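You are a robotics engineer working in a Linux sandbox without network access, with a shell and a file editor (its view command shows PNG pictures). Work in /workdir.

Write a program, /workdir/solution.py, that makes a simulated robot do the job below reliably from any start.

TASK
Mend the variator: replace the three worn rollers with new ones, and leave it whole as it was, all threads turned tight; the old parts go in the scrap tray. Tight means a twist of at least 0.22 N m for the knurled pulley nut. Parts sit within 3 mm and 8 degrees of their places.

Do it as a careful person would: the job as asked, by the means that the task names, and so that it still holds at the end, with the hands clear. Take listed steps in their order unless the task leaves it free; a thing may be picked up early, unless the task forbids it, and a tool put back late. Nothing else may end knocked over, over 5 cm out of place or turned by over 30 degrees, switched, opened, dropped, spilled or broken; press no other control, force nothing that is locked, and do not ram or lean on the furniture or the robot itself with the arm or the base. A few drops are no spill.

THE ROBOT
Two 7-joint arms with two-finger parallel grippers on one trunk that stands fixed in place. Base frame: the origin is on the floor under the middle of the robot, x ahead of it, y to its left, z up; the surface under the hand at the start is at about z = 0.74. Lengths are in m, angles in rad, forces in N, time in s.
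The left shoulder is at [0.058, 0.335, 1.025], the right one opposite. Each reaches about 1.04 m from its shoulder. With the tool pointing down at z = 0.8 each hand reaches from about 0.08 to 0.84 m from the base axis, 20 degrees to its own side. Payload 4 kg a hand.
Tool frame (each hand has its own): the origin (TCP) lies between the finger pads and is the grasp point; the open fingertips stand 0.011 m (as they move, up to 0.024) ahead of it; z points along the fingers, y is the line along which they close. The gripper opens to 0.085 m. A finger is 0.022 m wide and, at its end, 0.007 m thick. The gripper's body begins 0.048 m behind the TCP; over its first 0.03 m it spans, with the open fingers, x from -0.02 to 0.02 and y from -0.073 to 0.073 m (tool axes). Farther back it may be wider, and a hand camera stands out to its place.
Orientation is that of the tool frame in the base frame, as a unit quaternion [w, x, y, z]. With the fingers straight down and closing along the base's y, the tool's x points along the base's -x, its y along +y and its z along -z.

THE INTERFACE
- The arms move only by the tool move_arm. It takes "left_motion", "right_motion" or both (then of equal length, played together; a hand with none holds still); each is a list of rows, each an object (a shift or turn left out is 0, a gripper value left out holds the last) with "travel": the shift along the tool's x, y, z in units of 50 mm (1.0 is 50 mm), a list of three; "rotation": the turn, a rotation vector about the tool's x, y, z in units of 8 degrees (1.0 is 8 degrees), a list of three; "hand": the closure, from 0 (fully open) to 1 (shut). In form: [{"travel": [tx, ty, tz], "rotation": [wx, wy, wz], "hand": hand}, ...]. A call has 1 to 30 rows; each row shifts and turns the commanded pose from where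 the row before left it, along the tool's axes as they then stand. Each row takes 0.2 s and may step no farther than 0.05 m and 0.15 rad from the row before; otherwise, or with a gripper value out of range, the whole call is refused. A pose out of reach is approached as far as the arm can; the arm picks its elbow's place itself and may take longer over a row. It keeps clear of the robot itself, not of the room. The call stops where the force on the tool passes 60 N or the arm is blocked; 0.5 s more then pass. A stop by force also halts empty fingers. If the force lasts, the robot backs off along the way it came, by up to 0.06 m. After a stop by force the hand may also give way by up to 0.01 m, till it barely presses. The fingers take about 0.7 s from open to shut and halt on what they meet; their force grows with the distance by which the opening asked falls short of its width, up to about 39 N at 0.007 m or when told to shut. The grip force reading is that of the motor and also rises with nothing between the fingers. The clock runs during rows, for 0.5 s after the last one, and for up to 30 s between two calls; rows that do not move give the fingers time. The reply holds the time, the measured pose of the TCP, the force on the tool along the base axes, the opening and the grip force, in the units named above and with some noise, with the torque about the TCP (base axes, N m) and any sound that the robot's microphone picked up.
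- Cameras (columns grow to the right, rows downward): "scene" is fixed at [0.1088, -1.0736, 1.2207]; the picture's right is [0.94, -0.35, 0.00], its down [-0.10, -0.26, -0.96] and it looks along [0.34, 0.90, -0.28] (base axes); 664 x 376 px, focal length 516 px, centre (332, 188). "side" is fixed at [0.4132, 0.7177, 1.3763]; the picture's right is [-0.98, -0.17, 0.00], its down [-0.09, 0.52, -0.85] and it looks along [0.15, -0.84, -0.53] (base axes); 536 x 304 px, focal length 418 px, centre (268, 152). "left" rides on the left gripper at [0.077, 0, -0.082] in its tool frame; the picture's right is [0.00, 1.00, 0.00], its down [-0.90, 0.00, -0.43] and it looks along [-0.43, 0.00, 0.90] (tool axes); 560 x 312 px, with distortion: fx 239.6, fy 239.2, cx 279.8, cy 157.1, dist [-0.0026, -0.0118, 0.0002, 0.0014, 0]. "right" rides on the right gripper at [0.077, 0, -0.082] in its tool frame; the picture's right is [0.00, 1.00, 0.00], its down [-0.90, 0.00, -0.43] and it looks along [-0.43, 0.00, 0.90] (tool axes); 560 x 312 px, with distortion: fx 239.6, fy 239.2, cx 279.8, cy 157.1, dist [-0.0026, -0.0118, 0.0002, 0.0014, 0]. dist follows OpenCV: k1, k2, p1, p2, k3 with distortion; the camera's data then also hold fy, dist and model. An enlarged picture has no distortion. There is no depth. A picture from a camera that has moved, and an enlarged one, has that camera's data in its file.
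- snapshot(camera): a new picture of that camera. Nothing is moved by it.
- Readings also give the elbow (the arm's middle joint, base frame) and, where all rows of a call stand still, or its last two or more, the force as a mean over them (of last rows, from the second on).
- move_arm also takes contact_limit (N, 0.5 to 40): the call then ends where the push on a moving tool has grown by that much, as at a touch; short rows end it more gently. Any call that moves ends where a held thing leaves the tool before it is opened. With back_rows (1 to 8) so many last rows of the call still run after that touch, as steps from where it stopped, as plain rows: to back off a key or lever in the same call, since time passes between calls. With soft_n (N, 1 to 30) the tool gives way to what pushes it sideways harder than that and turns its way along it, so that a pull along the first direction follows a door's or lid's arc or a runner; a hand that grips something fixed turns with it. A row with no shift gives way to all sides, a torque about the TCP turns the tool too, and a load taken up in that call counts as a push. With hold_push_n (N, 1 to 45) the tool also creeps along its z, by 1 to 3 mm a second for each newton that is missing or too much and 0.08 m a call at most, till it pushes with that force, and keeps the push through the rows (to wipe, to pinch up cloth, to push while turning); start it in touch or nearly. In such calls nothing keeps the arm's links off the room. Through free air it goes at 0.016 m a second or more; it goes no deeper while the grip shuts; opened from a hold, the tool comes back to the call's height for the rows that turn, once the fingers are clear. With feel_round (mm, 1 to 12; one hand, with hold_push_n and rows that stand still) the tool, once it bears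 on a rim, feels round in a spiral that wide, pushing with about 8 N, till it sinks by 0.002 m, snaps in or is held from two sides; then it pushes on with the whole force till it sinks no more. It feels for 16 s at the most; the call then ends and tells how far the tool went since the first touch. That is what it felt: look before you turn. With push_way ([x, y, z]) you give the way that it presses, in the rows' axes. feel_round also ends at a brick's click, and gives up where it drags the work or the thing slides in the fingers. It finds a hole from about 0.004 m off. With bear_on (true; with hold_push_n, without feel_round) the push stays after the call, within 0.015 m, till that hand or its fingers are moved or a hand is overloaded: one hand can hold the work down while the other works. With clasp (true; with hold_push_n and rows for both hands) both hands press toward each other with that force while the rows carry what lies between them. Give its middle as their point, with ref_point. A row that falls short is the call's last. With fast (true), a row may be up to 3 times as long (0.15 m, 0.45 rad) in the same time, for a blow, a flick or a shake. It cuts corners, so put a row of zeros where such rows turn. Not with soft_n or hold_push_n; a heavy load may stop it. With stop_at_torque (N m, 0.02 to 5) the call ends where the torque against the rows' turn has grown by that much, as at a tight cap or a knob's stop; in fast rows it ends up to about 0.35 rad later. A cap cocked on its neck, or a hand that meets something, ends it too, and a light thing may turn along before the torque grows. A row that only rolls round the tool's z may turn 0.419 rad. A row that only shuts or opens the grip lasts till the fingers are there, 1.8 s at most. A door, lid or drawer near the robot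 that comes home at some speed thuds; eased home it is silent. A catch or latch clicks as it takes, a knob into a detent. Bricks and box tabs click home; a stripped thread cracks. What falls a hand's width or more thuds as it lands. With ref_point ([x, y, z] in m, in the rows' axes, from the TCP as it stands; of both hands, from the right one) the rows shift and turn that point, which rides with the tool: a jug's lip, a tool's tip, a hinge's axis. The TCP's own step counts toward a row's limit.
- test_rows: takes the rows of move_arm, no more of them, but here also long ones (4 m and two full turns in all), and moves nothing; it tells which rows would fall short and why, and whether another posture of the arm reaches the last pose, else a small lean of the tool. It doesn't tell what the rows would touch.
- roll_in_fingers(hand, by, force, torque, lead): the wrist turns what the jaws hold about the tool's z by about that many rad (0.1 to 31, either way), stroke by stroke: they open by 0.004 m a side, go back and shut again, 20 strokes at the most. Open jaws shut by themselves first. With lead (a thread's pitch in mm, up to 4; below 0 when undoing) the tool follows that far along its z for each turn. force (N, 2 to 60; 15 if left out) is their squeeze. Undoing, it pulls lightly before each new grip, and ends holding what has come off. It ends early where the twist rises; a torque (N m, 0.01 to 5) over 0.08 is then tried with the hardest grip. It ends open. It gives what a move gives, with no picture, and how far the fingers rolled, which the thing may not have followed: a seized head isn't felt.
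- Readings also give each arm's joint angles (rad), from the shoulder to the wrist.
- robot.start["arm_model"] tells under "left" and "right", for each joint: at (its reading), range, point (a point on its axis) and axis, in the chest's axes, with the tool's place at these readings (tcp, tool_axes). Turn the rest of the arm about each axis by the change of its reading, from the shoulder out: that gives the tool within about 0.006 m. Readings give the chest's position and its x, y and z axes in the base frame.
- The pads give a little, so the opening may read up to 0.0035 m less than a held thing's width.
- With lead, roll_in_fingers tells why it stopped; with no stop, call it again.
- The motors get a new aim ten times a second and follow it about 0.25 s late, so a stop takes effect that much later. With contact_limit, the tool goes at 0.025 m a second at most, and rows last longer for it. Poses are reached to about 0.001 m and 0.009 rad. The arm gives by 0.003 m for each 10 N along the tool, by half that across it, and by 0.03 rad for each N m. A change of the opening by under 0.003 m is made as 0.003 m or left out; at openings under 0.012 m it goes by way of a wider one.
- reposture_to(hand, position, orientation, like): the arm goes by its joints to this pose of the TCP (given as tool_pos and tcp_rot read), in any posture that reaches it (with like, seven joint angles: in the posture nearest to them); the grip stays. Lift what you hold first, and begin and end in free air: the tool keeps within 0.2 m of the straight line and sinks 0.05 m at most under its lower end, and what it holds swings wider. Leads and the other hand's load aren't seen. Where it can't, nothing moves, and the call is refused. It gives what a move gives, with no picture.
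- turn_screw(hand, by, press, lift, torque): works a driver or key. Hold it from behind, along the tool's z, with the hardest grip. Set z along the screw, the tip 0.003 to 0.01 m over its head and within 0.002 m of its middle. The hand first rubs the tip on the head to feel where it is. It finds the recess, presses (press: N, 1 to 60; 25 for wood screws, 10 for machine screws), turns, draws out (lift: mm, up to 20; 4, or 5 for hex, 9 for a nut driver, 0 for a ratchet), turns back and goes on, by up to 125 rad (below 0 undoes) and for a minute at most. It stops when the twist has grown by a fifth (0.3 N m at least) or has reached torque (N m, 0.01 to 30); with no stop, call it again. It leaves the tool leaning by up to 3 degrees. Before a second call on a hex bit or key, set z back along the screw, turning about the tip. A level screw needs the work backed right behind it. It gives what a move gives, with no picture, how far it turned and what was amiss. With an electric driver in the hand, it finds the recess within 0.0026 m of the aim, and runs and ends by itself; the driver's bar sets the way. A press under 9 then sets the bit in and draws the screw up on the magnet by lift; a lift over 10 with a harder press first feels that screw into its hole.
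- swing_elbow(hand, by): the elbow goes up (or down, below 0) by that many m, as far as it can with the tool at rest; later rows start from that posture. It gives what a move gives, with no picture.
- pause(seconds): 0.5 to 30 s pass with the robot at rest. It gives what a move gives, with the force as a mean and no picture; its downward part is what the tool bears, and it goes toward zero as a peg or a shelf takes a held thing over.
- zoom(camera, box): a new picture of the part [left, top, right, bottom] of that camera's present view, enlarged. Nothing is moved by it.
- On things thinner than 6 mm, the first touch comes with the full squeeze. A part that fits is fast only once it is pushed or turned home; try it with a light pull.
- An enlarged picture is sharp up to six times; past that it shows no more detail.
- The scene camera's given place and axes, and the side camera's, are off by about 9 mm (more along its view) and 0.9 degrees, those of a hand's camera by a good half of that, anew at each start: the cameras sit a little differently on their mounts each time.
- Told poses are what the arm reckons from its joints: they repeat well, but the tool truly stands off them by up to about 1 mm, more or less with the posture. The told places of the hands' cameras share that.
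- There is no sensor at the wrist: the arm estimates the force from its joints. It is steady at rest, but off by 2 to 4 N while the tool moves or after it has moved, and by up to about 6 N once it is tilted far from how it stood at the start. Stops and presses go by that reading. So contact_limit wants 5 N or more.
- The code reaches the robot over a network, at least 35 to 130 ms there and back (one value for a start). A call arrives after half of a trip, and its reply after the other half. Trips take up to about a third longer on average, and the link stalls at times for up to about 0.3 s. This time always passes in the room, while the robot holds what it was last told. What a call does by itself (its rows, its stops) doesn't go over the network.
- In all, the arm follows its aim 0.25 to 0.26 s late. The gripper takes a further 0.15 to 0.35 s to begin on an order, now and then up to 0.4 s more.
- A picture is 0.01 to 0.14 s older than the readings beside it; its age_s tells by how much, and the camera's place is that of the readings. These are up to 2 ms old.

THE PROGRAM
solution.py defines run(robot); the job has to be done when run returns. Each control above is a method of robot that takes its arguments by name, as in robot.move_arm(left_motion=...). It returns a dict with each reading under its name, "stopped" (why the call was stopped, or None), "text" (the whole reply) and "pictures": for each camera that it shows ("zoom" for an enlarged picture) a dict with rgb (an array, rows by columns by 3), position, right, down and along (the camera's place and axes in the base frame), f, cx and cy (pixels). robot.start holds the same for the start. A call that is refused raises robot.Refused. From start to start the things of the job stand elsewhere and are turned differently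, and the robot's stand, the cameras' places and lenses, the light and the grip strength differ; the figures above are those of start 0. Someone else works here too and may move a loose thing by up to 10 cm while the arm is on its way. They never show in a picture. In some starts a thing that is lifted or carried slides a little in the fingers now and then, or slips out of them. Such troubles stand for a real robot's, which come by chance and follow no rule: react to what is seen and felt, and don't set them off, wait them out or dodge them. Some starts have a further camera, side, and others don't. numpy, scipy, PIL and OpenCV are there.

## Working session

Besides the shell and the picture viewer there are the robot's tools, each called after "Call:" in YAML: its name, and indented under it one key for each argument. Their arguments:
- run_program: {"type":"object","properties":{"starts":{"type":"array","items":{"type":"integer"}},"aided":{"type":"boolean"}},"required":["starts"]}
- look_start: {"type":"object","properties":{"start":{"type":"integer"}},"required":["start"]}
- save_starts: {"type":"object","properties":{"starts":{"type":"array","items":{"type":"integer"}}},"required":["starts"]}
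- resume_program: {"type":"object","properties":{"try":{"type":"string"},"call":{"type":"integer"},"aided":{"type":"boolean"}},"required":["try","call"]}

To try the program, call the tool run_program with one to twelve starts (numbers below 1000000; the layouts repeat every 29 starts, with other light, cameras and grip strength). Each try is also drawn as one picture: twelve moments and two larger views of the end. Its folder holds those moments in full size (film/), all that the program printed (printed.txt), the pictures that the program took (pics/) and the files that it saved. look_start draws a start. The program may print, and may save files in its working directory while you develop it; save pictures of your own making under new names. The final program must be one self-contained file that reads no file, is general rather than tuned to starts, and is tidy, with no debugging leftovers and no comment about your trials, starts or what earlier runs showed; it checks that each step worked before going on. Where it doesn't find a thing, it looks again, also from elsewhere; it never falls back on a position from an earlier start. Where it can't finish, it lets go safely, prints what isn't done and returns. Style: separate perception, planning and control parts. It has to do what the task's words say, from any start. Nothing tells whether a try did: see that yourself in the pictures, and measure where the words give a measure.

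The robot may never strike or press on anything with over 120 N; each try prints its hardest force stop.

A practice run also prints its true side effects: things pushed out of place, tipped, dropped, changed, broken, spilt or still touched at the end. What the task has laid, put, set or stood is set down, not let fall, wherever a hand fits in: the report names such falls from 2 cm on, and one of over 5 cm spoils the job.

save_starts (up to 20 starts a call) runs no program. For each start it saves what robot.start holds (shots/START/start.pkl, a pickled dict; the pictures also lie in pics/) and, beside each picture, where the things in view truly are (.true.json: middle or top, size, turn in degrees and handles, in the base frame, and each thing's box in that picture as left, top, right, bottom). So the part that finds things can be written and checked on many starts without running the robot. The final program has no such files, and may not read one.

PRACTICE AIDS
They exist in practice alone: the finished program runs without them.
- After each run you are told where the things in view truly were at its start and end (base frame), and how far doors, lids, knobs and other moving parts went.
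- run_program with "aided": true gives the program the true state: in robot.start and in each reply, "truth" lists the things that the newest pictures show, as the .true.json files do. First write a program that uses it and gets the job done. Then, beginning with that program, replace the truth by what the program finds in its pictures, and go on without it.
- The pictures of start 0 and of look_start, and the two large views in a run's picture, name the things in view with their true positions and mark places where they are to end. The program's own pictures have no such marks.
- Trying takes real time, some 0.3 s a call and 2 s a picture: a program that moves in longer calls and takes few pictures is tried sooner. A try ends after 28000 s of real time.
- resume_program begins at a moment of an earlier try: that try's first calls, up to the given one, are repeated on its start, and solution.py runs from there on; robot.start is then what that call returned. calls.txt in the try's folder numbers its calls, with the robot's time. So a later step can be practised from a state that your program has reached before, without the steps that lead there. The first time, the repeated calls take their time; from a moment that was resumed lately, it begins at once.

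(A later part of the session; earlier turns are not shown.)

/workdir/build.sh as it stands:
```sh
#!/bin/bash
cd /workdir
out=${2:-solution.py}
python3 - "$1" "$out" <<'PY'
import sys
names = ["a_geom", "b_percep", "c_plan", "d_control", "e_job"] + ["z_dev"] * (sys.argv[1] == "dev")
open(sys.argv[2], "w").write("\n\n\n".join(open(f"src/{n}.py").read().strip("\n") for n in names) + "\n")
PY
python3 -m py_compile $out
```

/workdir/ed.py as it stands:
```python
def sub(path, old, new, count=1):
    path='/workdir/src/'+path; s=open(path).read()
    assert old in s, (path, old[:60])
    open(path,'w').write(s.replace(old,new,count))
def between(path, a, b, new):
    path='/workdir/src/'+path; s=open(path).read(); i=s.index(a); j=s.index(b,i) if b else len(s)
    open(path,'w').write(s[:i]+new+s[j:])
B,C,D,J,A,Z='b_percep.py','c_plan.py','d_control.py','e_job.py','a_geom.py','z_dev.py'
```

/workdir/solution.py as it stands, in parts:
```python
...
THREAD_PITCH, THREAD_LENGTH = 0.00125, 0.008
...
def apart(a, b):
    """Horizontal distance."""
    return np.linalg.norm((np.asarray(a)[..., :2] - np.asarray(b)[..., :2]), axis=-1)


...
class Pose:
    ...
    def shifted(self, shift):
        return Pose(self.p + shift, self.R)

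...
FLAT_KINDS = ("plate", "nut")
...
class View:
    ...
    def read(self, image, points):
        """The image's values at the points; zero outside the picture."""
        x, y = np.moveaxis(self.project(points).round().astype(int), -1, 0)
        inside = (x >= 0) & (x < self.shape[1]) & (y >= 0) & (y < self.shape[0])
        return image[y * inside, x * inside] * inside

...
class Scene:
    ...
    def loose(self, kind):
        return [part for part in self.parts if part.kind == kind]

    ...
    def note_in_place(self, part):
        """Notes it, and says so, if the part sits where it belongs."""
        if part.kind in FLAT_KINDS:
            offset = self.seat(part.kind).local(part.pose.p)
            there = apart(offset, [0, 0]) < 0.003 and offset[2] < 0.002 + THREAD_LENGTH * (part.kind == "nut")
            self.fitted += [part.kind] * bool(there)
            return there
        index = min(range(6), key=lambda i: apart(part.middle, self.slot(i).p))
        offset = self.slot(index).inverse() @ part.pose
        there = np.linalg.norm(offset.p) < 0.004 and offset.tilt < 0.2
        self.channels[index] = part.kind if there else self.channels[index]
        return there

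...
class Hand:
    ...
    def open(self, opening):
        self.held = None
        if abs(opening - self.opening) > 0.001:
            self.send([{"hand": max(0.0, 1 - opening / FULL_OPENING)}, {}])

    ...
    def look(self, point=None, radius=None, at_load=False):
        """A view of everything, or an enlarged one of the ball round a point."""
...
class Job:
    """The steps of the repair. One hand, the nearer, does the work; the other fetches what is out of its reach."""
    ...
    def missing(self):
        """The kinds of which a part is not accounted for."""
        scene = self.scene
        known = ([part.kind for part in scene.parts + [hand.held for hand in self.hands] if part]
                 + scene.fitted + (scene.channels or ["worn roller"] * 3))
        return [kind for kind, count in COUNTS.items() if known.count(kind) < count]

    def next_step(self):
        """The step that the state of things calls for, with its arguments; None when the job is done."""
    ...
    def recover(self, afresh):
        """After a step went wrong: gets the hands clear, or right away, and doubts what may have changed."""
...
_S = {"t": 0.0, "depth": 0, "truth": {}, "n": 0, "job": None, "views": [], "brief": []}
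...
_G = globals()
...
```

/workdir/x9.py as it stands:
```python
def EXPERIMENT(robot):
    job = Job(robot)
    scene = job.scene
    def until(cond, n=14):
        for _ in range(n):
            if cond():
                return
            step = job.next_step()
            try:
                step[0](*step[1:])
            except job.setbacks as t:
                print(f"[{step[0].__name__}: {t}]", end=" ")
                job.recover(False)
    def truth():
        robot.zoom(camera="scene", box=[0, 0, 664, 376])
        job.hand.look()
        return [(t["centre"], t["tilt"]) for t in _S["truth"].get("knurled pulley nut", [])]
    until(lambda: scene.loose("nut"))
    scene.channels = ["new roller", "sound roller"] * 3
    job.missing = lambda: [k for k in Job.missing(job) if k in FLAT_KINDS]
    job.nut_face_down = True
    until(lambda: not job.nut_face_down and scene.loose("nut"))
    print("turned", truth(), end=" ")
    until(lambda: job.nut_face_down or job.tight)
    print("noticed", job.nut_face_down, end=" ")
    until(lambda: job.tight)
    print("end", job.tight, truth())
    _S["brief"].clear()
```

```bash
cd /workdir && cat > e_.py <<'E'
from ed import *
sub(B,"""            there = apart(offset, [0, 0]) < 0.003 and offset[2] < 0.002 + THREAD_LENGTH * (part.kind == "nut")
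""","""            there = (apart(offset, [0, 0]) < 0.003 and part.pose.tilt < 0.1
                     and offset[2] < 0.002 + THREAD_LENGTH * (part.kind == "nut"))
""")
E
python3 e_.py
cat > x10.py <<'E'

def EXPERIMENT(robot):
    job = Job(robot)
    scene = job.scene
    def until(cond, n=14):
        for _ in range(n):
            if cond():
                return
            step = job.next_step()
            try:
                step[0](*step[1:])
            except job.setbacks as t:
                print(f"[{step[0].__name__}: {t}]", end=" ")
                job.recover(False)
    def truth():
        job.hand.look()
        return [(t["centre"], t["tilt"]) for t in _S["truth"].get("knurled pulley nut", [])]
    until(lambda: scene.loose("nut"))
    scene.channels = ["new roller", "sound roller"] * 3
    job.missing = lambda: [k for k in Job.missing(job) if k in FLAT_KINDS]
    rng = np.random.default_rng(int(abs(robot.start["right_tool_pos"][0]) * 1e4))
    off = rng.choice([-1, 1]) * rng.uniform(0.002, 0.0035)
    plain = _G["locate_held"]
    def wrong(held, view):
        _G["locate_held"] = plain
        pose = plain(held, view)
        return pose and pose.shifted([off, 0, 0])
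    until(lambda: job.hand.held)
    _G["locate_held"] = wrong
    until(lambda: "nut" in scene.fitted)
    print(f"off {off:.4f} started", truth(), end=" ")
    until(lambda: job.tight)
    print("end", job.tight, truth())
    _S["brief"].clear()
E
./build.sh dev && cat x10.py >> solution.py && python3 -c "import ast;ast.parse(open('solution.py').read())"
```

```text
(no output)
```

Call:
run_program:
  starts: [123,124,126,128,131,135,136,138,139,141,144,146]
  aided: true

```text
start 123: the program ran to its end; ended at 594 s after 125 calls; force stops 0; side effects: none; picture: runs/047_start123/film.png
truly, at the start (base frame, m): blue roller middle [0.596, 0.047, 0.751], turned -115.0 degrees; blue roller middle [0.414, -0.089, 0.751], turned 26.0 degrees; blue roller middle [0.538, -0.073, 0.751], turned 62.0 degrees; yellow roller middle [0.627, 0.141, 0.801], turned -150.0 degrees; ramp plate middle [0.66, 0.16, 0.822], turned -90.0 degrees; knurled pulley nut middle [0.66, 0.16, 0.838], turned -90.0 degrees; worn roller middle [0.66, 0.122, 0.801], turned -90.0 degrees; scrap tray top [0.683, -0.043, 0.744], turned -99.0 degrees; roller cradle middle [0.59, -0.06, 0.745], turned -90.0 degrees; scrap tray middle [0.683, -0.043, 0.754], turned -99.0 degrees; roller cradle middle [0.73, 0.38, 0.745], turned -90.0 degrees; roller cradle middle [0.78, -0.06, 0.745], turned -90.0 degrees
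truly, at the end (base frame, m): blue roller middle [0.596, 0.047, 0.751], turned -115.0 degrees; blue roller middle [0.414, -0.089, 0.751], turned 26.0 degrees; blue roller middle [0.538, -0.073, 0.751], turned 62.0 degrees; yellow roller middle [0.627, 0.141, 0.801], turned -150.0 degrees; ramp plate middle [0.66, 0.16, 0.822], turned -90.0 degrees; knurled pulley nut middle [0.66, 0.16, 0.838], turned -119.0 degrees; worn roller middle [0.66, 0.122, 0.801], turned -90.0 degrees; scrap tray top [0.683, -0.043, 0.744], turned -99.0 degrees; scrap tray middle [0.683, -0.043, 0.754], turned -99.0 degrees; roller cradle middle [0.73, 0.38, 0.745], turned -90.0 degrees; roller cradle middle [0.59, -0.06, 0.745], turned -90.0 degrees; roller cradle middle [0.78, -0.06, 0.745], turned -90.0 degrees; leaflet middle [0.956, 0.236, 0.873], turned -89.0 degrees
off -0.0030 started [([0.66, 0.16, 0.845], 0)] end True [([0.66, 0.16, 0.838], 0)]
594s END

start 124: the program ran to its end; ended at 579 s after 126 calls; force stops 0; side effects: none; picture: runs/047_start124/film.png
truly, at the start (base frame, m): blue roller middle [0.439, 0.055, 0.751], turned -110.0 degrees; blue roller middle [0.76, 0.138, 0.751], turned -131.0 degrees; blue roller middle [0.539, 0.009, 0.751], turned -158.0 degrees; yellow roller middle [0.577, 0.091, 0.801], turned -150.0 degrees; ramp plate middle [0.611, 0.11, 0.822], turned -90.0 degrees; knurled pulley nut middle [0.61, 0.11, 0.838], turned -90.0 degrees; worn roller middle [0.61, 0.072, 0.801], turned -90.0 degrees; scrap tray top [0.651, -0.083, 0.744], turned -89.0 degrees; roller cradle middle [0.68, 0.33, 0.745], turned -90.0 degrees; roller cradle middle [0.54, -0.11, 0.745], turned -90.0 degrees; scrap tray middle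 [0.651, -0.083, 0.754], turned -89.0 degrees; roller cradle middle [0.73, -0.11, 0.745], turned -90.0 degrees
truly, at the end (base frame, m): blue roller middle [0.439, 0.055, 0.751], turned -110.0 degrees; blue roller middle [0.76, 0.138, 0.751], turned -131.0 degrees; blue roller middle [0.539, 0.009, 0.751], turned -158.0 degrees; yellow roller middle [0.577, 0.091, 0.801], turned -150.0 degrees; ramp plate middle [0.611, 0.11, 0.822], turned -90.0 degrees; knurled pulley nut middle [0.61, 0.11, 0.838], turned -132.0 degrees; worn roller middle [0.61, 0.072, 0.801], turned -90.0 degrees; scrap tray top [0.651, -0.083, 0.744], turned -89.0 degrees; scrap tray middle [0.651, -0.083, 0.754], turned -89.0 degrees; roller cradle middle [0.68, 0.33, 0.745], turned -90.0 degrees; roller cradle middle [0.54, -0.11, 0.745], turned -90.0 degrees; roller cradle middle [0.73, -0.11, 0.745], turned -90.0 degrees; leaflet middle [0.916, 0.065, 0.873], turned -88.0 degrees
off -0.0023 started [([0.61, 0.11, 0.845], 0)] end True [([0.61, 0.11, 0.838], 0)]
579s END

start 126: the program ran to its end; ended at 584 s after 123 calls; force stops 0; side effects: none; picture: runs/047_start126/film.png
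truly, at the start (base frame, m): blue roller middle [0.775, -0.029, 0.751], turned 159.0 degrees; blue roller middle [0.548, 0.012, 0.751], turned -92.0 degrees; blue roller middle [0.765, 0.021, 0.751], turned -12.0 degrees; yellow roller middle [0.627, 0.041, 0.801], turned -150.0 degrees; ramp plate middle [0.66, 0.06, 0.822], turned -90.0 degrees; knurled pulley nut middle [0.66, 0.06, 0.838], turned -90.0 degrees; worn roller middle [0.66, 0.022, 0.801], turned -90.0 degrees; worn roller middle [0.627, 0.079, 0.801], turned 150.0 degrees; scrap tray top [0.695, -0.125, 0.744], turned -84.0 degrees; roller cradle middle [0.59, -0.16, 0.745], turned -90.0 degrees; scrap tray middle [0.695, -0.125, 0.754], turned -84.0 degrees; roller cradle middle [0.78, -0.16, 0.745], turned -90.0 degrees
truly, at the end (base frame, m): blue roller middle [0.775, -0.029, 0.751], turned 159.0 degrees; blue roller middle [0.548, 0.012, 0.751], turned -92.0 degrees; blue roller middle [0.765, 0.021, 0.751], turned -12.0 degrees; yellow roller middle [0.627, 0.041, 0.801], turned -150.0 degrees; ramp plate middle [0.66, 0.06, 0.822], turned -90.0 degrees; knurled pulley nut middle [0.66, 0.06, 0.838], turned -161.0 degrees; worn roller middle [0.66, 0.022, 0.801], turned -90.0 degrees; worn roller middle [0.627, 0.079, 0.801], turned 150.0 degrees; scrap tray top [0.695, -0.125, 0.744], turned -84.0 degrees; scrap tray middle [0.695, -0.125, 0.754], turned -84.0 degrees; roller cradle middle [0.59, -0.16, 0.745], turned -90.0 degrees; roller cradle middle [0.73, 0.28, 0.745], turned -90.0 degrees; roller cradle middle [0.78, -0.16, 0.745], turned -90.0 degrees; leaflet middle [0.932, 0.168, 0.873], turned -96.0 degrees
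off -0.0034 started [([0.66, 0.06, 0.845], 0)] end True [([0.66, 0.06, 0.838], 0)]
584s END

start 128: the program ran to its end; ended at 568 s after 123 calls; force stops 0; side effects: none; picture: runs/047_start128/film.png
truly, at the start (base frame, m): blue roller middle [0.46, -0.127, 0.751], turned -82.0 degrees; blue roller middle [0.41, -0.158, 0.751], turned -96.0 degrees; yellow roller middle [0.61, 0.048, 0.801], turned 90.0 degrees; blue roller middle [0.368, -0.161, 0.751], turned 150.0 degrees; yellow roller middle [0.577, -0.009, 0.801], turned -150.0 degrees; ramp plate middle [0.61, 0.01, 0.822], turned -90.0 degrees; knurled pulley nut middle [0.61, 0.01, 0.838], turned -90.0 degrees; worn roller middle [0.577, 0.029, 0.801], turned 150.0 degrees; scrap tray top [0.626, -0.179, 0.744], turned -82.0 degrees; roller cradle middle [0.54, -0.21, 0.745], turned -90.0 degrees; scrap tray middle [0.626, -0.179, 0.754], turned -82.0 degrees
truly, at the end (base frame, m): blue roller middle [0.46, -0.127, 0.751], turned -82.0 degrees; blue roller middle [0.41, -0.158, 0.751], turned -96.0 degrees; yellow roller middle [0.61, 0.048, 0.801], turned 90.0 degrees; blue roller middle [0.368, -0.161, 0.751], turned 150.0 degrees; ramp plate middle [0.61, 0.01, 0.822], turned -90.0 degrees; knurled pulley nut middle [0.61, 0.01, 0.838], turned -121.0 degrees; worn roller middle [0.577, 0.029, 0.801], turned 150.0 degrees; scrap tray top [0.626, -0.179, 0.744], turned -82.0 degrees; scrap tray middle [0.626, -0.179, 0.754], turned -82.0 degrees; leaflet middle [0.848, 0.105, 0.873], turned -89.0 degrees; roller cradle middle [0.68, 0.23, 0.745], turned -90.0 degrees; roller cradle middle [0.54, -0.21, 0.745], turned -90.0 degrees; roller cradle middle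 [0.73, -0.21, 0.745], turned -90.0 degrees
off -0.0034 started [([0.61, 0.01, 0.845], 0)] end True [([0.61, 0.01, 0.838], 0)]
568s END

start 131: the program ran to its end; ended at 568 s after 114 calls; force stops 0; side effects: none; picture: runs/047_start131/film.png
truly, at the start (base frame, m): blue roller middle [0.643, -0.199, 0.751], turned 93.0 degrees; yellow roller middle [0.693, 0.091, 0.801], turned -30.0 degrees; blue roller middle [0.798, 0.009, 0.751], turned 162.0 degrees; yellow roller middle [0.66, 0.148, 0.801], turned 90.0 degrees; blue roller middle [0.565, -0.008, 0.751], turned 166.0 degrees; yellow roller middle [0.627, 0.091, 0.801], turned -150.0 degrees; ramp plate middle [0.66, 0.11, 0.822], turned -90.0 degrees; knurled pulley nut middle [0.66, 0.11, 0.838], turned -90.0 degrees; worn roller middle [0.66, 0.072, 0.801], turned -90.0 degrees; worn roller middle [0.627, 0.129, 0.801], turned 150.0 degrees; scrap tray top [0.69, -0.052, 0.744], turned -94.0 degrees; roller cradle middle [0.59, -0.11, 0.745], turned -90.0 degrees
truly, at the end (base frame, m): blue roller middle [0.643, -0.199, 0.751], turned 93.0 degrees; yellow roller middle [0.693, 0.091, 0.801], turned -30.0 degrees; blue roller middle [0.798, 0.009, 0.751], turned 162.0 degrees; yellow roller middle [0.66, 0.148, 0.801], turned 90.0 degrees; blue roller middle [0.565, -0.008, 0.751], turned 166.0 degrees; yellow roller middle [0.627, 0.091, 0.801], turned -150.0 degrees; ramp plate middle [0.66, 0.11, 0.822], turned -90.0 degrees; knurled pulley nut middle [0.66, 0.11, 0.838], turned -112.0 degrees; worn roller middle [0.66, 0.072, 0.801], turned -90.0 degrees; worn roller middle [0.627, 0.129, 0.801], turned 150.0 degrees; scrap tray top [0.69, -0.052, 0.744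], turned -94.0 degrees; scrap tray middle [0.69, -0.052, 0.754], turned -94.0 degrees; leaflet middle [0.928, 0.091, 0.873], turned -89.0 degrees; roller cradle middle [0.73, 0.33, 0.745], turned -90.0 degrees; roller cradle middle [0.59, -0.11, 0.745], turned -90.0 degrees; roller cradle middle [0.78, -0.11, 0.745], turned -90.0 degrees
off -0.0027 started [([0.66, 0.11, 0.845], 0)] end True [([0.66, 0.11, 0.838], 0)]
568s END

start 135: the program ran to its end; ended at 584 s after 126 calls; force stops 0; side effects: none; picture: runs/047_start135/film.png
truly, at the start (base frame, m): blue roller middle [0.503, -0.028, 0.752], turned -36.0 degrees; blue roller middle [0.581, -0.162, 0.751], turned -100.0 degrees; yellow roller middle [0.66, 0.248, 0.801], turned 90.0 degrees; blue roller middle [0.7, 0.097, 0.751], turned -27.0 degrees; yellow roller middle [0.627, 0.191, 0.801], turned -150.0 degrees; ramp plate middle [0.661, 0.21, 0.822], turned -90.0 degrees; knurled pulley nut middle [0.66, 0.21, 0.838], turned -90.0 degrees; worn roller middle [0.66, 0.172, 0.801], turned -90.0 degrees; worn roller middle [0.627, 0.229, 0.801], turned 150.0 degrees; scrap tray top [0.693, -0.033, 0.744], turned -98.0 degrees; roller cradle middle [0.591, -0.004, 0.745], turned -101.0 degrees; scrap tray middle [0.693, -0.033, 0.754], turned -98.0 degrees; roller cradle middle [0.73, 0.43, 0.745], turned -90.0 degrees
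truly, at the end (base frame, m): blue roller middle [0.503, -0.028, 0.752], turned -36.0 degrees; blue roller middle [0.581, -0.162, 0.751], turned -100.0 degrees; yellow roller middle [0.66, 0.248, 0.801], turned 90.0 degrees; blue roller middle [0.7, 0.097, 0.751], turned -27.0 degrees; yellow roller middle [0.627, 0.191, 0.801], turned -150.0 degrees; ramp plate middle [0.66, 0.21, 0.822], turned -90.0 degrees; knurled pulley nut middle [0.66, 0.21, 0.838], turned -108.0 degrees; worn roller middle [0.66, 0.172, 0.801], turned -90.0 degrees; worn roller middle [0.627, 0.229, 0.801], turned 150.0 degrees; scrap tray top [0.693, -0.033, 0.744], turned -98.0 degrees; roller cradle middle [0.591, -0.004, 0.745], turned -101.0 degrees; roller cradle middle [0.73, 0.43, 0.745], turned -90.0 degrees; scrap tray middle [0.693, -0.033, 0.754], turned -98.0 degrees; roller cradle middle [0.78, -0.01, 0.745], turned -90.0 degrees; leaflet middle [0.943, 0.265, 0.873], turned -89.0 degrees
off 0.0023 started [([0.66, 0.21, 0.845], 0)] end True [([0.66, 0.21, 0.838], 0)]
584s END

start 136: the program ran to its end; ended at 576 s after 119 calls; force stops 0; side effects: none; picture: runs/047_start136/film.png
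truly, at the start (base frame, m): blue roller middle [0.513, -0.014, 0.751], turned 71.0 degrees; yellow roller middle [0.643, 0.041, 0.801], turned -30.0 degrees; blue roller middle [0.408, -0.125, 0.751], turned -171.0 degrees; blue roller middle [0.49, 0.077, 0.751], turned -154.0 degrees; yellow roller middle [0.577, 0.041, 0.801], turned -150.0 degrees; ramp plate middle [0.611, 0.06, 0.822], turned -90.0 degrees; knurled pulley nut middle [0.61, 0.06, 0.838], turned -90.0 degrees; worn roller middle [0.61, 0.022, 0.801], turned -90.0 degrees; scrap tray top [0.627, -0.106, 0.744], turned -101.0 degrees; roller cradle middle [0.54, -0.16, 0.745], turned -90.0 degrees; scrap tray middle [0.627, -0.106, 0.754], turned -101.0 degrees
truly, at the end (base frame, m): blue roller middle [0.513, -0.014, 0.751], turned 71.0 degrees; yellow roller middle [0.643, 0.041, 0.801], turned -30.0 degrees; blue roller middle [0.408, -0.125, 0.751], turned -171.0 degrees; blue roller middle [0.49, 0.077, 0.751], turned -154.0 degrees; yellow roller middle [0.577, 0.041, 0.801], turned -150.0 degrees; ramp plate middle [0.61, 0.06, 0.822], turned -90.0 degrees; knurled pulley nut middle [0.61, 0.06, 0.838], turned 79.0 degrees; worn roller middle [0.61, 0.022, 0.801], turned -90.0 degrees; scrap tray top [0.627, -0.106, 0.744], turned -101.0 degrees; scrap tray middle [0.627, -0.106, 0.754], turned -101.0 degrees; roller cradle middle [0.54, -0.16, 0.745], turned -90.0 degrees; roller cradle middle [0.68, 0.28, 0.745], turned -90.0 degrees; roller cradle middle [0.73, -0.16, 0.745], turned -90.0 degrees; leaflet middle [0.899, 0.077, 0.873], turned -84.0 degrees
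off -0.0031 started [([0.61, 0.06, 0.845], 0)] end True [([0.61, 0.06, 0.838], 0)]
576s END

start 138: the program ran to its end; ended at 590 s after 124 calls; force stops 0; side effects: none; picture: runs/047_start138/film.png
truly, at the start (base frame, m): blue roller middle [0.746, 0.074, 0.751], turned 163.0 degrees; blue roller middle [0.407, -0.159, 0.749], turned 3.0 degrees; yellow roller middle [0.61, 0.098, 0.801], turned 90.0 degrees; blue roller middle [0.501, 0.161, 0.751], turned 80.0 degrees; yellow roller middle [0.577, 0.041, 0.801], turned -150.0 degrees; ramp plate middle [0.61, 0.06, 0.822], turned -90.0 degrees; knurled pulley nut middle [0.61, 0.06, 0.838], turned -90.0 degrees; worn roller middle [0.577, 0.079, 0.801], turned 150.0 degrees; scrap tray top [0.646, -0.166, 0.744], turned -90.0 degrees; roller cradle middle [0.68, 0.28, 0.745], turned -90.0 degrees; roller cradle middle [0.417, -0.062, 0.745], turned -104.0 degrees; scrap tray middle [0.646, -0.166, 0.754], turned -90.0 degrees
truly, at the end (base frame, m): blue roller middle [0.746, 0.074, 0.751], turned 163.0 degrees; blue roller middle [0.407, -0.159, 0.749], turned 3.0 degrees; yellow roller middle [0.61, 0.098, 0.801], turned 90.0 degrees; blue roller middle [0.501, 0.161, 0.751], turned 80.0 degrees; ramp plate middle [0.61, 0.06, 0.822], turned -90.0 degrees; knurled pulley nut middle [0.61, 0.06, 0.838], turned -98.0 degrees; worn roller middle [0.577, 0.079, 0.801], turned 150.0 degrees; scrap tray top [0.646, -0.166, 0.744], turned -90.0 degrees; scrap tray middle [0.646, -0.166, 0.754], turned -90.0 degrees; roller cradle middle [0.417, -0.062, 0.745], turned -104.0 degrees; roller cradle middle [0.68, 0.28, 0.745], turned -90.0 degrees; roller cradle middle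 [0.73, -0.16, 0.745], turned -90.0 degrees; leaflet middle [0.911, 0.12, 0.873], turned -87.0 degrees
off 0.0030 started [([0.61, 0.06, 0.845], 0)] end True [([0.61, 0.06, 0.838], 0)]
590s END

start 139: the program ran to its end; ended at 581 s after 122 calls; force stops 0; side effects: none; picture: runs/047_start139/film.png
truly, at the start (base frame, m): blue roller middle [0.763, 0.049, 0.751], turned -88.0 degrees; yellow roller middle [0.693, -0.059, 0.801], turned -30.0 degrees; blue roller middle [0.789, -0.041, 0.751], turned 25.0 degrees; blue roller middle [0.753, -0.134, 0.751], turned 5.0 degrees; yellow roller middle [0.627, -0.059, 0.801], turned -150.0 degrees; ramp plate middle [0.661, -0.04, 0.822], turned -90.0 degrees; knurled pulley nut middle [0.66, -0.04, 0.838], turned -90.0 degrees; worn roller middle [0.66, -0.078, 0.801], turned -90.0 degrees; worn roller middle [0.627, -0.021, 0.801], turned 150.0 degrees; scrap tray top [0.511, -0.073, 0.744], turned -64.0 degrees; roller cradle middle [0.73, 0.18, 0.745], turned -90.0 degrees; scrap tray middle [0.511, -0.073, 0.754], turned -64.0 degrees; roller cradle middle [0.59, -0.26, 0.745], turned -90.0 degrees
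truly, at the end (base frame, m): blue roller middle [0.763, 0.049, 0.751], turned -88.0 degrees; yellow roller middle [0.693, -0.059, 0.801], turned -30.0 degrees; blue roller middle [0.789, -0.041, 0.751], turned 25.0 degrees; blue roller middle [0.753, -0.134, 0.751], turned 5.0 degrees; yellow roller middle [0.627, -0.059, 0.801], turned -150.0 degrees; ramp plate middle [0.661, -0.04, 0.822], turned -90.0 degrees; knurled pulley nut middle [0.66, -0.04, 0.838], turned -138.0 degrees; worn roller middle [0.66, -0.078, 0.801], turned -90.0 degrees; worn roller middle [0.627, -0.021, 0.801], turned 150.0 degrees; scrap tray top [0.511, -0.073, 0.744], turned -64.0 degrees; scrap tray middle [0.511, -0.073, 0.754], turned -64.0 degrees; roller cradle middle [0.59, -0.26, 0.745], turned -90.0 degrees; roller cradle middle [0.73, 0.18, 0.745], turned -90.0 degrees; leaflet middle [0.924, -0.119, 0.873], turned -89.0 degrees; roller cradle middle [0.78, -0.26, 0.745], turned -90.0 degrees
off 0.0024 started [([0.66, -0.04, 0.845], 0)] end True [([0.66, -0.04, 0.838], 0)]
581s END

start 141: the program ran to its end; ended at 560 s after 118 calls; force stops 0; side effects: none; picture: runs/047_start141/film.png
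truly, at the start (base frame, m): blue roller middle [0.55, 0.076, 0.751], turned 82.0 degrees; blue roller middle [0.68, -0.162, 0.751], turned 90.0 degrees; yellow roller middle [0.66, 0.198, 0.801], turned 90.0 degrees; blue roller middle [0.536, -0.172, 0.751], turned -6.0 degrees; yellow roller middle [0.627, 0.141, 0.801], turned -150.0 degrees; ramp plate middle [0.661, 0.16, 0.822], turned -90.0 degrees; knurled pulley nut middle [0.66, 0.16, 0.838], turned -90.0 degrees; worn roller middle [0.627, 0.179, 0.801], turned 150.0 degrees; scrap tray top [0.683, -0.011, 0.744], turned -73.0 degrees; roller cradle middle [0.59, -0.06, 0.745], turned -90.0 degrees; roller cradle middle [0.73, 0.38, 0.745], turned -90.0 degrees
truly, at the end (base frame, m): blue roller middle [0.55, 0.076, 0.751], turned 82.0 degrees; blue roller middle [0.68, -0.162, 0.751], turned 90.0 degrees; yellow roller middle [0.66, 0.198, 0.801], turned 90.0 degrees; blue roller middle [0.536, -0.172, 0.751], turned -6.0 degrees; ramp plate middle [0.66, 0.16, 0.822], turned -90.0 degrees; knurled pulley nut middle [0.66, 0.16, 0.838], turned -122.0 degrees; worn roller middle [0.627, 0.179, 0.801], turned 150.0 degrees; scrap tray top [0.683, -0.011, 0.744], turned -73.0 degrees; scrap tray middle [0.683, -0.011, 0.754], turned -73.0 degrees; roller cradle middle [0.59, -0.06, 0.745], turned -90.0 degrees; roller cradle middle [0.73, 0.38, 0.745], turned -90.0 degrees; leaflet middle [0.932, 0.217, 0.873], turned -88.0 degrees; roller cradle middle [0.78, -0.06, 0.745], turned -90.0 degrees
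off 0.0034 started [([0.66, 0.16, 0.845], 0)] end True [([0.66, 0.16, 0.838], 0)]
559s END

start 144: the program ran to its end; ended at 576 s after 116 calls; force stops 0; side effects: none; picture: runs/047_start144/film.png
truly, at the start (base frame, m): blue roller middle [0.722, -0.213, 0.751], turned 134.0 degrees; blue roller middle [0.723, 0.246, 0.751], turned 151.0 degrees; blue roller middle [0.527, 0.046, 0.751], turned -18.0 degrees; yellow roller middle [0.677, 0.091, 0.801], turned -150.0 degrees; ramp plate middle [0.711, 0.11, 0.822], turned -90.0 degrees; knurled pulley nut middle [0.71, 0.11, 0.838], turned -90.0 degrees; worn roller middle [0.71, 0.072, 0.801], turned -90.0 degrees; worn roller middle [0.677, 0.129, 0.801], turned 150.0 degrees; scrap tray top [0.726, -0.109, 0.744], turned -81.0 degrees; roller cradle middle [0.64, -0.11, 0.745], turned -90.0 degrees; scrap tray middle [0.726, -0.109, 0.754], turned -81.0 degrees; roller cradle middle [0.78, 0.33, 0.745], turned -90.0 degrees
truly, at the end (base frame, m): blue roller middle [0.722, -0.213, 0.751], turned 134.0 degrees; blue roller middle [0.723, 0.246, 0.751], turned 151.0 degrees; blue roller middle [0.527, 0.046, 0.751], turned -18.0 degrees; yellow roller middle [0.677, 0.091, 0.801], turned -150.0 degrees; ramp plate middle [0.71, 0.11, 0.822], turned -90.0 degrees; knurled pulley nut middle [0.71, 0.11, 0.838], turned 61.0 degrees; worn roller middle [0.71, 0.072, 0.801], turned -90.0 degrees; worn roller middle [0.677, 0.129, 0.801], turned 150.0 degrees; scrap tray top [0.726, -0.109, 0.744], turned -81.0 degrees; scrap tray middle [0.726, -0.109, 0.754], turned -81.0 degrees; roller cradle middle [0.78, 0.33, 0.745], turned -90.0 degrees; roller cradle middle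 [0.64, -0.11, 0.745], turned -90.0 degrees; roller cradle middle [0.83, -0.11, 0.745], turned -90.0 degrees; leaflet middle [0.993, -0.001, 0.873], turned -95.0 degrees
off 0.0021 started [([0.71, 0.11, 0.845], 0)] end True [([0.71, 0.11, 0.838], 0)]
576s END

start 146: the program ran to its end; ended at 594 s after 122 calls; force stops 0; side effects: none; picture: runs/047_start146/film.png
truly, at the start (base frame, m): blue roller middle [0.465, -0.079, 0.751], turned -81.0 degrees; blue roller middle [0.725, 0.151, 0.751], turned -142.0 degrees; blue roller middle [0.522, 0.063, 0.751], turned -66.0 degrees; yellow roller middle [0.577, 0.091, 0.801], turned -150.0 degrees; ramp plate middle [0.611, 0.11, 0.822], turned -90.0 degrees; knurled pulley nut middle [0.61, 0.11, 0.838], turned -90.0 degrees; worn roller middle [0.61, 0.072, 0.801], turned -90.0 degrees; scrap tray top [0.635, -0.139, 0.744], turned -91.0 degrees; roller cradle middle [0.54, -0.11, 0.745], turned -90.0 degrees; scrap tray middle [0.635, -0.139, 0.754], turned -91.0 degrees; roller cradle middle [0.73, -0.11, 0.745], turned -90.0 degrees; leaflet middle [0.893, 0.04, 0.873], turned -96.0 degrees
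truly, at the end (base frame, m): blue roller middle [0.465, -0.079, 0.751], turned -81.0 degrees; blue roller middle [0.725, 0.151, 0.751], turned -142.0 degrees; blue roller middle [0.522, 0.063, 0.751], turned -66.0 degrees; yellow roller middle [0.577, 0.091, 0.801], turned -150.0 degrees; ramp plate middle [0.61, 0.11, 0.822], turned -90.0 degrees; knurled pulley nut middle [0.61, 0.11, 0.838], turned 46.0 degrees; worn roller middle [0.61, 0.072, 0.801], turned -90.0 degrees; scrap tray top [0.635, -0.139, 0.744], turned -91.0 degrees; roller cradle middle [0.54, -0.11, 0.745], turned -90.0 degrees; roller cradle middle [0.68, 0.33, 0.745], turned -90.0 degrees; scrap tray middle [0.635, -0.139, 0.754], turned -91.0 degrees; roller cradle middle [0.73, -0.11, 0.745], turned -90.0 degrees; leaflet middle [0.893, 0.04, 0.873], turned -96.0 degrees
off 0.0022 started [([0.61, 0.11, 0.845], 0)] end True [([0.61, 0.11, 0.838], 0)]
594s END
```

```bash
cd /workdir && python3 - <<'E'
s=open('x9.py').read()
s=s.replace('''    until(lambda: job.nut_face_down or job.tight)
''','''    rng = np.random.default_rng(int(abs(robot.start["right_tool_pos"][0]) * 1e4))
    off = rng.choice([-1, 1]) * rng.uniform(0.0018, 0.003)
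    plain = _G["locate_held"]
    def wrong(held, view):
        _G["locate_held"] = plain
        pose = plain(held, view)
        return pose and pose.shifted([off, 0, 0])
    until(lambda: job.hand.held)
    _G["locate_held"] = wrong
    until(lambda: "nut" in scene.fitted)
    print(f"off {off:.4f} started", truth(), end=" ")
    until(lambda: job.nut_face_down or job.tight)
''').replace('        robot.zoom(camera="scene", box=[0, 0, 664, 376])\n','')
open('x11.py','w').write(s)
E
./build.sh dev && cat x11.py >> solution.py && python3 -c "import ast;ast.parse(open('solution.py').read())"
```

```text
(no output)
```

Call:
run_program:
  starts: [124,128,135,136,138,141,144,146]
  aided: true

```text
start 124: the program ran to its end; ended at 759 s after 246 calls; force stops 0; side effects: none; picture: runs/048_start124/film.png
truly, at the start (base frame, m): blue roller middle [0.439, 0.055, 0.751], turned -110.0 degrees; blue roller middle [0.76, 0.138, 0.751], turned -131.0 degrees; blue roller middle [0.539, 0.009, 0.751], turned -158.0 degrees; yellow roller middle [0.577, 0.091, 0.801], turned -150.0 degrees; ramp plate middle [0.611, 0.11, 0.822], turned -90.0 degrees; knurled pulley nut middle [0.61, 0.11, 0.838], turned -90.0 degrees; worn roller middle [0.61, 0.072, 0.801], turned -90.0 degrees; scrap tray top [0.651, -0.083, 0.744], turned -89.0 degrees; roller cradle middle [0.68, 0.33, 0.745], turned -90.0 degrees; roller cradle middle [0.54, -0.11, 0.745], turned -90.0 degrees; scrap tray middle [0.651, -0.083, 0.754], turned -89.0 degrees; roller cradle middle [0.73, -0.11, 0.745], turned -90.0 degrees
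truly, at the end (base frame, m): blue roller middle [0.439, 0.055, 0.751], turned -110.0 degrees; blue roller middle [0.76, 0.138, 0.751], turned -131.0 degrees; blue roller middle [0.539, 0.009, 0.751], turned -158.0 degrees; yellow roller middle [0.577, 0.091, 0.801], turned -150.0 degrees; ramp plate middle [0.61, 0.11, 0.822], turned -90.0 degrees; knurled pulley nut middle [0.61, 0.11, 0.838], turned -157.0 degrees; worn roller middle [0.61, 0.072, 0.801], turned -90.0 degrees; scrap tray top [0.651, -0.083, 0.744], turned -89.0 degrees; scrap tray middle [0.651, -0.083, 0.754], turned -89.0 degrees; roller cradle middle [0.54, -0.11, 0.745], turned -90.0 degrees; roller cradle middle [0.68, 0.33, 0.745], turned -90.0 degrees; roller cradle middle [0.73, -0.11, 0.745], turned -90.0 degrees; leaflet middle [0.916, 0.065, 0.873], turned -88.0 degrees
turned [([0.615, 0.344, 0.747], 180)] off -0.0021 started [([0.61, 0.111, 0.838], 180)] [tighten_nut: the nut has slid down without catching its thread] noticed True end True [([0.61, 0.11, 0.838], 0)]
759s END

start 128: the program ran to its end; ended at 746 s after 233 calls; force stops 0; side effects: none; picture: runs/048_start128/film.png
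truly, at the start (base frame, m): blue roller middle [0.46, -0.127, 0.751], turned -82.0 degrees; blue roller middle [0.41, -0.158, 0.751], turned -96.0 degrees; yellow roller middle [0.61, 0.048, 0.801], turned 90.0 degrees; blue roller middle [0.368, -0.161, 0.751], turned 150.0 degrees; yellow roller middle [0.577, -0.009, 0.801], turned -150.0 degrees; ramp plate middle [0.61, 0.01, 0.822], turned -90.0 degrees; knurled pulley nut middle [0.61, 0.01, 0.838], turned -90.0 degrees; worn roller middle [0.577, 0.029, 0.801], turned 150.0 degrees; scrap tray top [0.626, -0.179, 0.744], turned -82.0 degrees; roller cradle middle [0.54, -0.21, 0.745], turned -90.0 degrees; scrap tray middle [0.626, -0.179, 0.754], turned -82.0 degrees
truly, at the end (base frame, m): blue roller middle [0.46, -0.127, 0.751], turned -82.0 degrees; blue roller middle [0.41, -0.158, 0.751], turned -96.0 degrees; yellow roller middle [0.61, 0.048, 0.801], turned 90.0 degrees; blue roller middle [0.368, -0.161, 0.751], turned 150.0 degrees; ramp plate middle [0.61, 0.01, 0.822], turned -90.0 degrees; knurled pulley nut middle [0.61, 0.01, 0.838], turned -119.0 degrees; worn roller middle [0.577, 0.029, 0.801], turned 150.0 degrees; scrap tray top [0.626, -0.179, 0.744], turned -82.0 degrees; scrap tray middle [0.626, -0.179, 0.754], turned -82.0 degrees; leaflet middle [0.848, 0.105, 0.873], turned -89.0 degrees; roller cradle middle [0.68, 0.23, 0.745], turned -90.0 degrees; roller cradle middle [0.54, -0.21, 0.745], turned -90.0 degrees; roller cradle middle [0.73, -0.21, 0.745], turned -90.0 degrees
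turned [([0.597, 0.183, 0.747], 180)] off -0.0029 started [([0.611, 0.011, 0.838], 180)] [tighten_nut: the nut has slid down without catching its thread] noticed True end True [([0.61, 0.01, 0.838], 0)]
746s END

start 135: the program ran to its end; ended at 823 s after 267 calls; force stops 0; side effects: none; picture: runs/048_start135/film.png
truly, at the start (base frame, m): blue roller middle [0.503, -0.028, 0.752], turned -36.0 degrees; blue roller middle [0.581, -0.162, 0.751], turned -100.0 degrees; yellow roller middle [0.66, 0.248, 0.801], turned 90.0 degrees; blue roller middle [0.7, 0.097, 0.751], turned -27.0 degrees; yellow roller middle [0.627, 0.191, 0.801], turned -150.0 degrees; ramp plate middle [0.661, 0.21, 0.822], turned -90.0 degrees; knurled pulley nut middle [0.66, 0.21, 0.838], turned -90.0 degrees; worn roller middle [0.66, 0.172, 0.801], turned -90.0 degrees; worn roller middle [0.627, 0.229, 0.801], turned 150.0 degrees; scrap tray top [0.693, -0.033, 0.744], turned -98.0 degrees; roller cradle middle [0.591, -0.004, 0.745], turned -101.0 degrees; scrap tray middle [0.693, -0.033, 0.754], turned -98.0 degrees; roller cradle middle [0.73, 0.43, 0.745], turned -90.0 degrees
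truly, at the end (base frame, m): blue roller middle [0.503, -0.028, 0.752], turned -36.0 degrees; blue roller middle [0.581, -0.162, 0.751], turned -100.0 degrees; yellow roller middle [0.66, 0.248, 0.801], turned 90.0 degrees; blue roller middle [0.7, 0.097, 0.751], turned -27.0 degrees; yellow roller middle [0.627, 0.191, 0.801], turned -150.0 degrees; ramp plate middle [0.661, 0.21, 0.822], turned -90.0 degrees; knurled pulley nut middle [0.66, 0.21, 0.838], turned -45.0 degrees; worn roller middle [0.66, 0.172, 0.801], turned -90.0 degrees; worn roller middle [0.627, 0.229, 0.801], turned 150.0 degrees; scrap tray top [0.693, -0.033, 0.744], turned -98.0 degrees; roller cradle middle [0.591, -0.004, 0.745], turned -101.0 degrees; roller cradle middle [0.73, 0.43, 0.745], turned -90.0 degrees; scrap tray middle [0.693, -0.033, 0.754], turned -98.0 degrees; roller cradle middle [0.78, -0.01, 0.745], turned -90.0 degrees; leaflet middle [0.943, 0.265, 0.873], turned -89.0 degrees
turned [([0.612, 0.439, 0.747], 180)] off 0.0021 started [([0.659, 0.21, 0.838], 180)] [tighten_nut: the nut has slid down without catching its thread] noticed True end True [([0.66, 0.21, 0.838], 0)]
823s END

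start 136: the program ran to its end; ended at 778 s after 248 calls; force stops 0; side effects: none; picture: runs/048_start136/film.png
truly, at the start (base frame, m): blue roller middle [0.513, -0.014, 0.751], turned 71.0 degrees; yellow roller middle [0.643, 0.041, 0.801], turned -30.0 degrees; blue roller middle [0.408, -0.125, 0.751], turned -171.0 degrees; blue roller middle [0.49, 0.077, 0.751], turned -154.0 degrees; yellow roller middle [0.577, 0.041, 0.801], turned -150.0 degrees; ramp plate middle [0.611, 0.06, 0.822], turned -90.0 degrees; knurled pulley nut middle [0.61, 0.06, 0.838], turned -90.0 degrees; worn roller middle [0.61, 0.022, 0.801], turned -90.0 degrees; scrap tray top [0.627, -0.106, 0.744], turned -101.0 degrees; roller cradle middle [0.54, -0.16, 0.745], turned -90.0 degrees; scrap tray middle [0.627, -0.106, 0.754], turned -101.0 degrees
truly, at the end (base frame, m): blue roller middle [0.513, -0.014, 0.751], turned 71.0 degrees; yellow roller middle [0.643, 0.041, 0.801], turned -30.0 degrees; blue roller middle [0.408, -0.125, 0.751], turned -171.0 degrees; blue roller middle [0.49, 0.077, 0.751], turned -154.0 degrees; yellow roller middle [0.577, 0.041, 0.801], turned -150.0 degrees; ramp plate middle [0.611, 0.06, 0.822], turned -90.0 degrees; knurled pulley nut middle [0.61, 0.06, 0.838], turned -75.0 degrees; worn roller middle [0.61, 0.022, 0.801], turned -90.0 degrees; scrap tray top [0.627, -0.106, 0.744], turned -101.0 degrees; scrap tray middle [0.627, -0.106, 0.754], turned -101.0 degrees; roller cradle middle [0.68, 0.28, 0.745], turned -90.0 degrees; roller cradle middle [0.54, -0.16, 0.745], turned -90.0 degrees; roller cradle middle [0.73, -0.16, 0.745], turned -90.0 degrees; leaflet middle [0.899, 0.077, 0.873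], turned -84.0 degrees
turned [] off -0.0027 started [([0.611, 0.06, 0.838], 180)] [tighten_nut: the nut has slid down without catching its thread] noticed True end True [([0.61, 0.06, 0.838], 0)]
778s END

start 138: the program ran to its end; ended at 811 s after 255 calls; force stops 0; side effects: none; picture: runs/048_start138/film.png
truly, at the start (base frame, m): blue roller middle [0.746, 0.074, 0.751], turned 163.0 degrees; blue roller middle [0.407, -0.159, 0.749], turned 3.0 degrees; yellow roller middle [0.61, 0.098, 0.801], turned 90.0 degrees; blue roller middle [0.501, 0.161, 0.751], turned 80.0 degrees; yellow roller middle [0.577, 0.041, 0.801], turned -150.0 degrees; ramp plate middle [0.61, 0.06, 0.822], turned -90.0 degrees; knurled pulley nut middle [0.61, 0.06, 0.838], turned -90.0 degrees; worn roller middle [0.577, 0.079, 0.801], turned 150.0 degrees; scrap tray top [0.646, -0.166, 0.744], turned -90.0 degrees; roller cradle middle [0.68, 0.28, 0.745], turned -90.0 degrees; roller cradle middle [0.417, -0.062, 0.745], turned -104.0 degrees; scrap tray middle [0.646, -0.166, 0.754], turned -90.0 degrees
truly, at the end (base frame, m): blue roller middle [0.746, 0.074, 0.751], turned 163.0 degrees; blue roller middle [0.407, -0.159, 0.749], turned 3.0 degrees; yellow roller middle [0.61, 0.098, 0.801], turned 90.0 degrees; blue roller middle [0.501, 0.161, 0.751], turned 80.0 degrees; ramp plate middle [0.61, 0.06, 0.822], turned -90.0 degrees; knurled pulley nut middle [0.61, 0.06, 0.838], turned -69.0 degrees; worn roller middle [0.577, 0.079, 0.801], turned 150.0 degrees; scrap tray top [0.646, -0.166, 0.744], turned -90.0 degrees; scrap tray middle [0.646, -0.166, 0.754], turned -90.0 degrees; roller cradle middle [0.417, -0.062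, 0.745], turned -104.0 degrees; roller cradle middle [0.68, 0.28, 0.745], turned -90.0 degrees; roller cradle middle [0.73, -0.16, 0.745], turned -90.0 degrees; leaflet middle [0.911, 0.12, 0.873], turned -87.0 degrees
turned [([0.501, -0.087, 0.747], 180)] off 0.0026 started [([0.609, 0.061, 0.838], 180)] [tighten_nut: the nut has slid down without catching its thread] noticed True end True [([0.61, 0.06, 0.838], 0)]
811s END

start 141: the program ran to its end; ended at 603 s after 278 calls; force stops 0; side effects: none; picture: runs/048_start141/film.png
truly, at the start (base frame, m): blue roller middle [0.55, 0.076, 0.751], turned 82.0 degrees; blue roller middle [0.68, -0.162, 0.751], turned 90.0 degrees; yellow roller middle [0.66, 0.198, 0.801], turned 90.0 degrees; blue roller middle [0.536, -0.172, 0.751], turned -6.0 degrees; yellow roller middle [0.627, 0.141, 0.801], turned -150.0 degrees; ramp plate middle [0.661, 0.16, 0.822], turned -90.0 degrees; knurled pulley nut middle [0.66, 0.16, 0.838], turned -90.0 degrees; worn roller middle [0.627, 0.179, 0.801], turned 150.0 degrees; scrap tray top [0.683, -0.011, 0.744], turned -73.0 degrees; roller cradle middle [0.59, -0.06, 0.745], turned -90.0 degrees; roller cradle middle [0.73, 0.38, 0.745], turned -90.0 degrees
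truly, at the end (base frame, m): blue roller middle [0.55, 0.076, 0.751], turned 82.0 degrees; blue roller middle [0.68, -0.162, 0.751], turned 90.0 degrees; yellow roller middle [0.66, 0.198, 0.801], turned 90.0 degrees; blue roller middle [0.536, -0.172, 0.751], turned -6.0 degrees; ramp plate middle [0.661, 0.16, 0.822], turned -90.0 degrees; knurled pulley nut middle [0.467, -0.099, 0.747], turned 22.0 degrees; worn roller middle [0.627, 0.179, 0.801], turned 150.0 degrees; scrap tray top [0.683, -0.011, 0.744], turned -73.0 degrees; roller cradle middle [0.59, -0.06, 0.745], turned -90.0 degrees; scrap tray middle [0.683, -0.011, 0.754], turned -73.0 degrees; roller cradle middle [0.78, -0.06, 0.745], turned -90.0 degrees
turned [] off 0.0029 started [([0.66, 0.159, 0.838], 180)] [tighten_nut: the nut has slid down without catching its thread] noticed True [turn_over_nut: the nut slipped out of the fingers] [put_aside: the nut slipped out of the fingers] [tighten_nut: the nut has slid down without catching its thread] [put_aside: the nut slipped out of the fingers] [turn_over_nut: the nut has been moved] [turn_over_nut: the nut is not where it was] end False [([0.467, -0.099, 0.747], 180)]
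603s END

start 144: the program ran to its end; ended at 755 s after 238 calls; force stops 0; side effects: none; picture: runs/048_start144/film.png
truly, at the start (base frame, m): blue roller middle [0.722, -0.213, 0.751], turned 134.0 degrees; blue roller middle [0.723, 0.246, 0.751], turned 151.0 degrees; blue roller middle [0.527, 0.046, 0.751], turned -18.0 degrees; yellow roller middle [0.677, 0.091, 0.801], turned -150.0 degrees; ramp plate middle [0.711, 0.11, 0.822], turned -90.0 degrees; knurled pulley nut middle [0.71, 0.11, 0.838], turned -90.0 degrees; worn roller middle [0.71, 0.072, 0.801], turned -90.0 degrees; worn roller middle [0.677, 0.129, 0.801], turned 150.0 degrees; scrap tray top [0.726, -0.109, 0.744], turned -81.0 degrees; roller cradle middle [0.64, -0.11, 0.745], turned -90.0 degrees; scrap tray middle [0.726, -0.109, 0.754], turned -81.0 degrees; roller cradle middle [0.78, 0.33, 0.745], turned -90.0 degrees
truly, at the end (base frame, m): blue roller middle [0.722, -0.213, 0.751], turned 134.0 degrees; blue roller middle [0.723, 0.246, 0.751], turned 151.0 degrees; blue roller middle [0.527, 0.046, 0.751], turned -18.0 degrees; yellow roller middle [0.677, 0.091, 0.801], turned -150.0 degrees; ramp plate middle [0.71, 0.11, 0.822], turned -90.0 degrees; knurled pulley nut middle [0.71, 0.11, 0.838], turned -66.0 degrees; worn roller middle [0.71, 0.072, 0.801], turned -90.0 degrees; worn roller middle [0.677, 0.129, 0.801], turned 150.0 degrees; scrap tray top [0.726, -0.109, 0.744], turned -81.0 degrees; scrap tray middle [0.726, -0.109, 0.754], turned -81.0 degrees; roller cradle middle [0.78, 0.33, 0.745], turned -90.0 degrees; roller cradle middle [0.64, -0.11, 0.745], turned -90.0 degrees; roller cradle middle [0.83, -0.11,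 0.745], turned -90.0 degrees; leaflet middle [0.993, -0.001, 0.873], turned -95.0 degrees
turned [([0.629, 0.264, 0.747], 180)] off 0.0018 started [([0.71, 0.11, 0.838], 180)] [tighten_nut: the nut has slid down without catching its thread] noticed True end True [([0.71, 0.11, 0.838], 0)]
755s END

start 146: the program ran to its end; ended at 783 s after 252 calls; force stops 0; side effects: none; picture: runs/048_start146/film.png
truly, at the start (base frame, m): blue roller middle [0.465, -0.079, 0.751], turned -81.0 degrees; blue roller middle [0.725, 0.151, 0.751], turned -142.0 degrees; blue roller middle [0.522, 0.063, 0.751], turned -66.0 degrees; yellow roller middle [0.577, 0.091, 0.801], turned -150.0 degrees; ramp plate middle [0.611, 0.11, 0.822], turned -90.0 degrees; knurled pulley nut middle [0.61, 0.11, 0.838], turned -90.0 degrees; worn roller middle [0.61, 0.072, 0.801], turned -90.0 degrees; scrap tray top [0.635, -0.139, 0.744], turned -91.0 degrees; roller cradle middle [0.54, -0.11, 0.745], turned -90.0 degrees; scrap tray middle [0.635, -0.139, 0.754], turned -91.0 degrees; roller cradle middle [0.73, -0.11, 0.745], turned -90.0 degrees; leaflet middle [0.893, 0.04, 0.873], turned -96.0 degrees
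truly, at the end (base frame, m): blue roller middle [0.465, -0.079, 0.751], turned -81.0 degrees; blue roller middle [0.725, 0.151, 0.751], turned -142.0 degrees; blue roller middle [0.522, 0.063, 0.751], turned -66.0 degrees; yellow roller middle [0.577, 0.091, 0.801], turned -150.0 degrees; ramp plate middle [0.61, 0.11, 0.822], turned -90.0 degrees; knurled pulley nut middle [0.61, 0.11, 0.838], turned -144.0 degrees; worn roller middle [0.61, 0.072, 0.801], turned -90.0 degrees; scrap tray top [0.635, -0.139, 0.744], turned -91.0 degrees; roller cradle middle [0.68, 0.33, 0.745], turned -90.0 degrees; roller cradle middle [0.54, -0.11, 0.745], turned -90.0 degrees; scrap tray middle [0.635, -0.139, 0.754], turned -91.0 degrees; roller cradle middle [0.73, -0.11, 0.745], turned -90.0 degrees; leaflet middle [0.893, 0.04, 0.873], turned -96.0 degrees
turned [] off 0.0020 started [([0.609, 0.11, 0.838], 180)] [tighten_nut: the nut has slid down without catching its thread] noticed True end True [([0.61, 0.11, 0.838], 0)]
783s END
```

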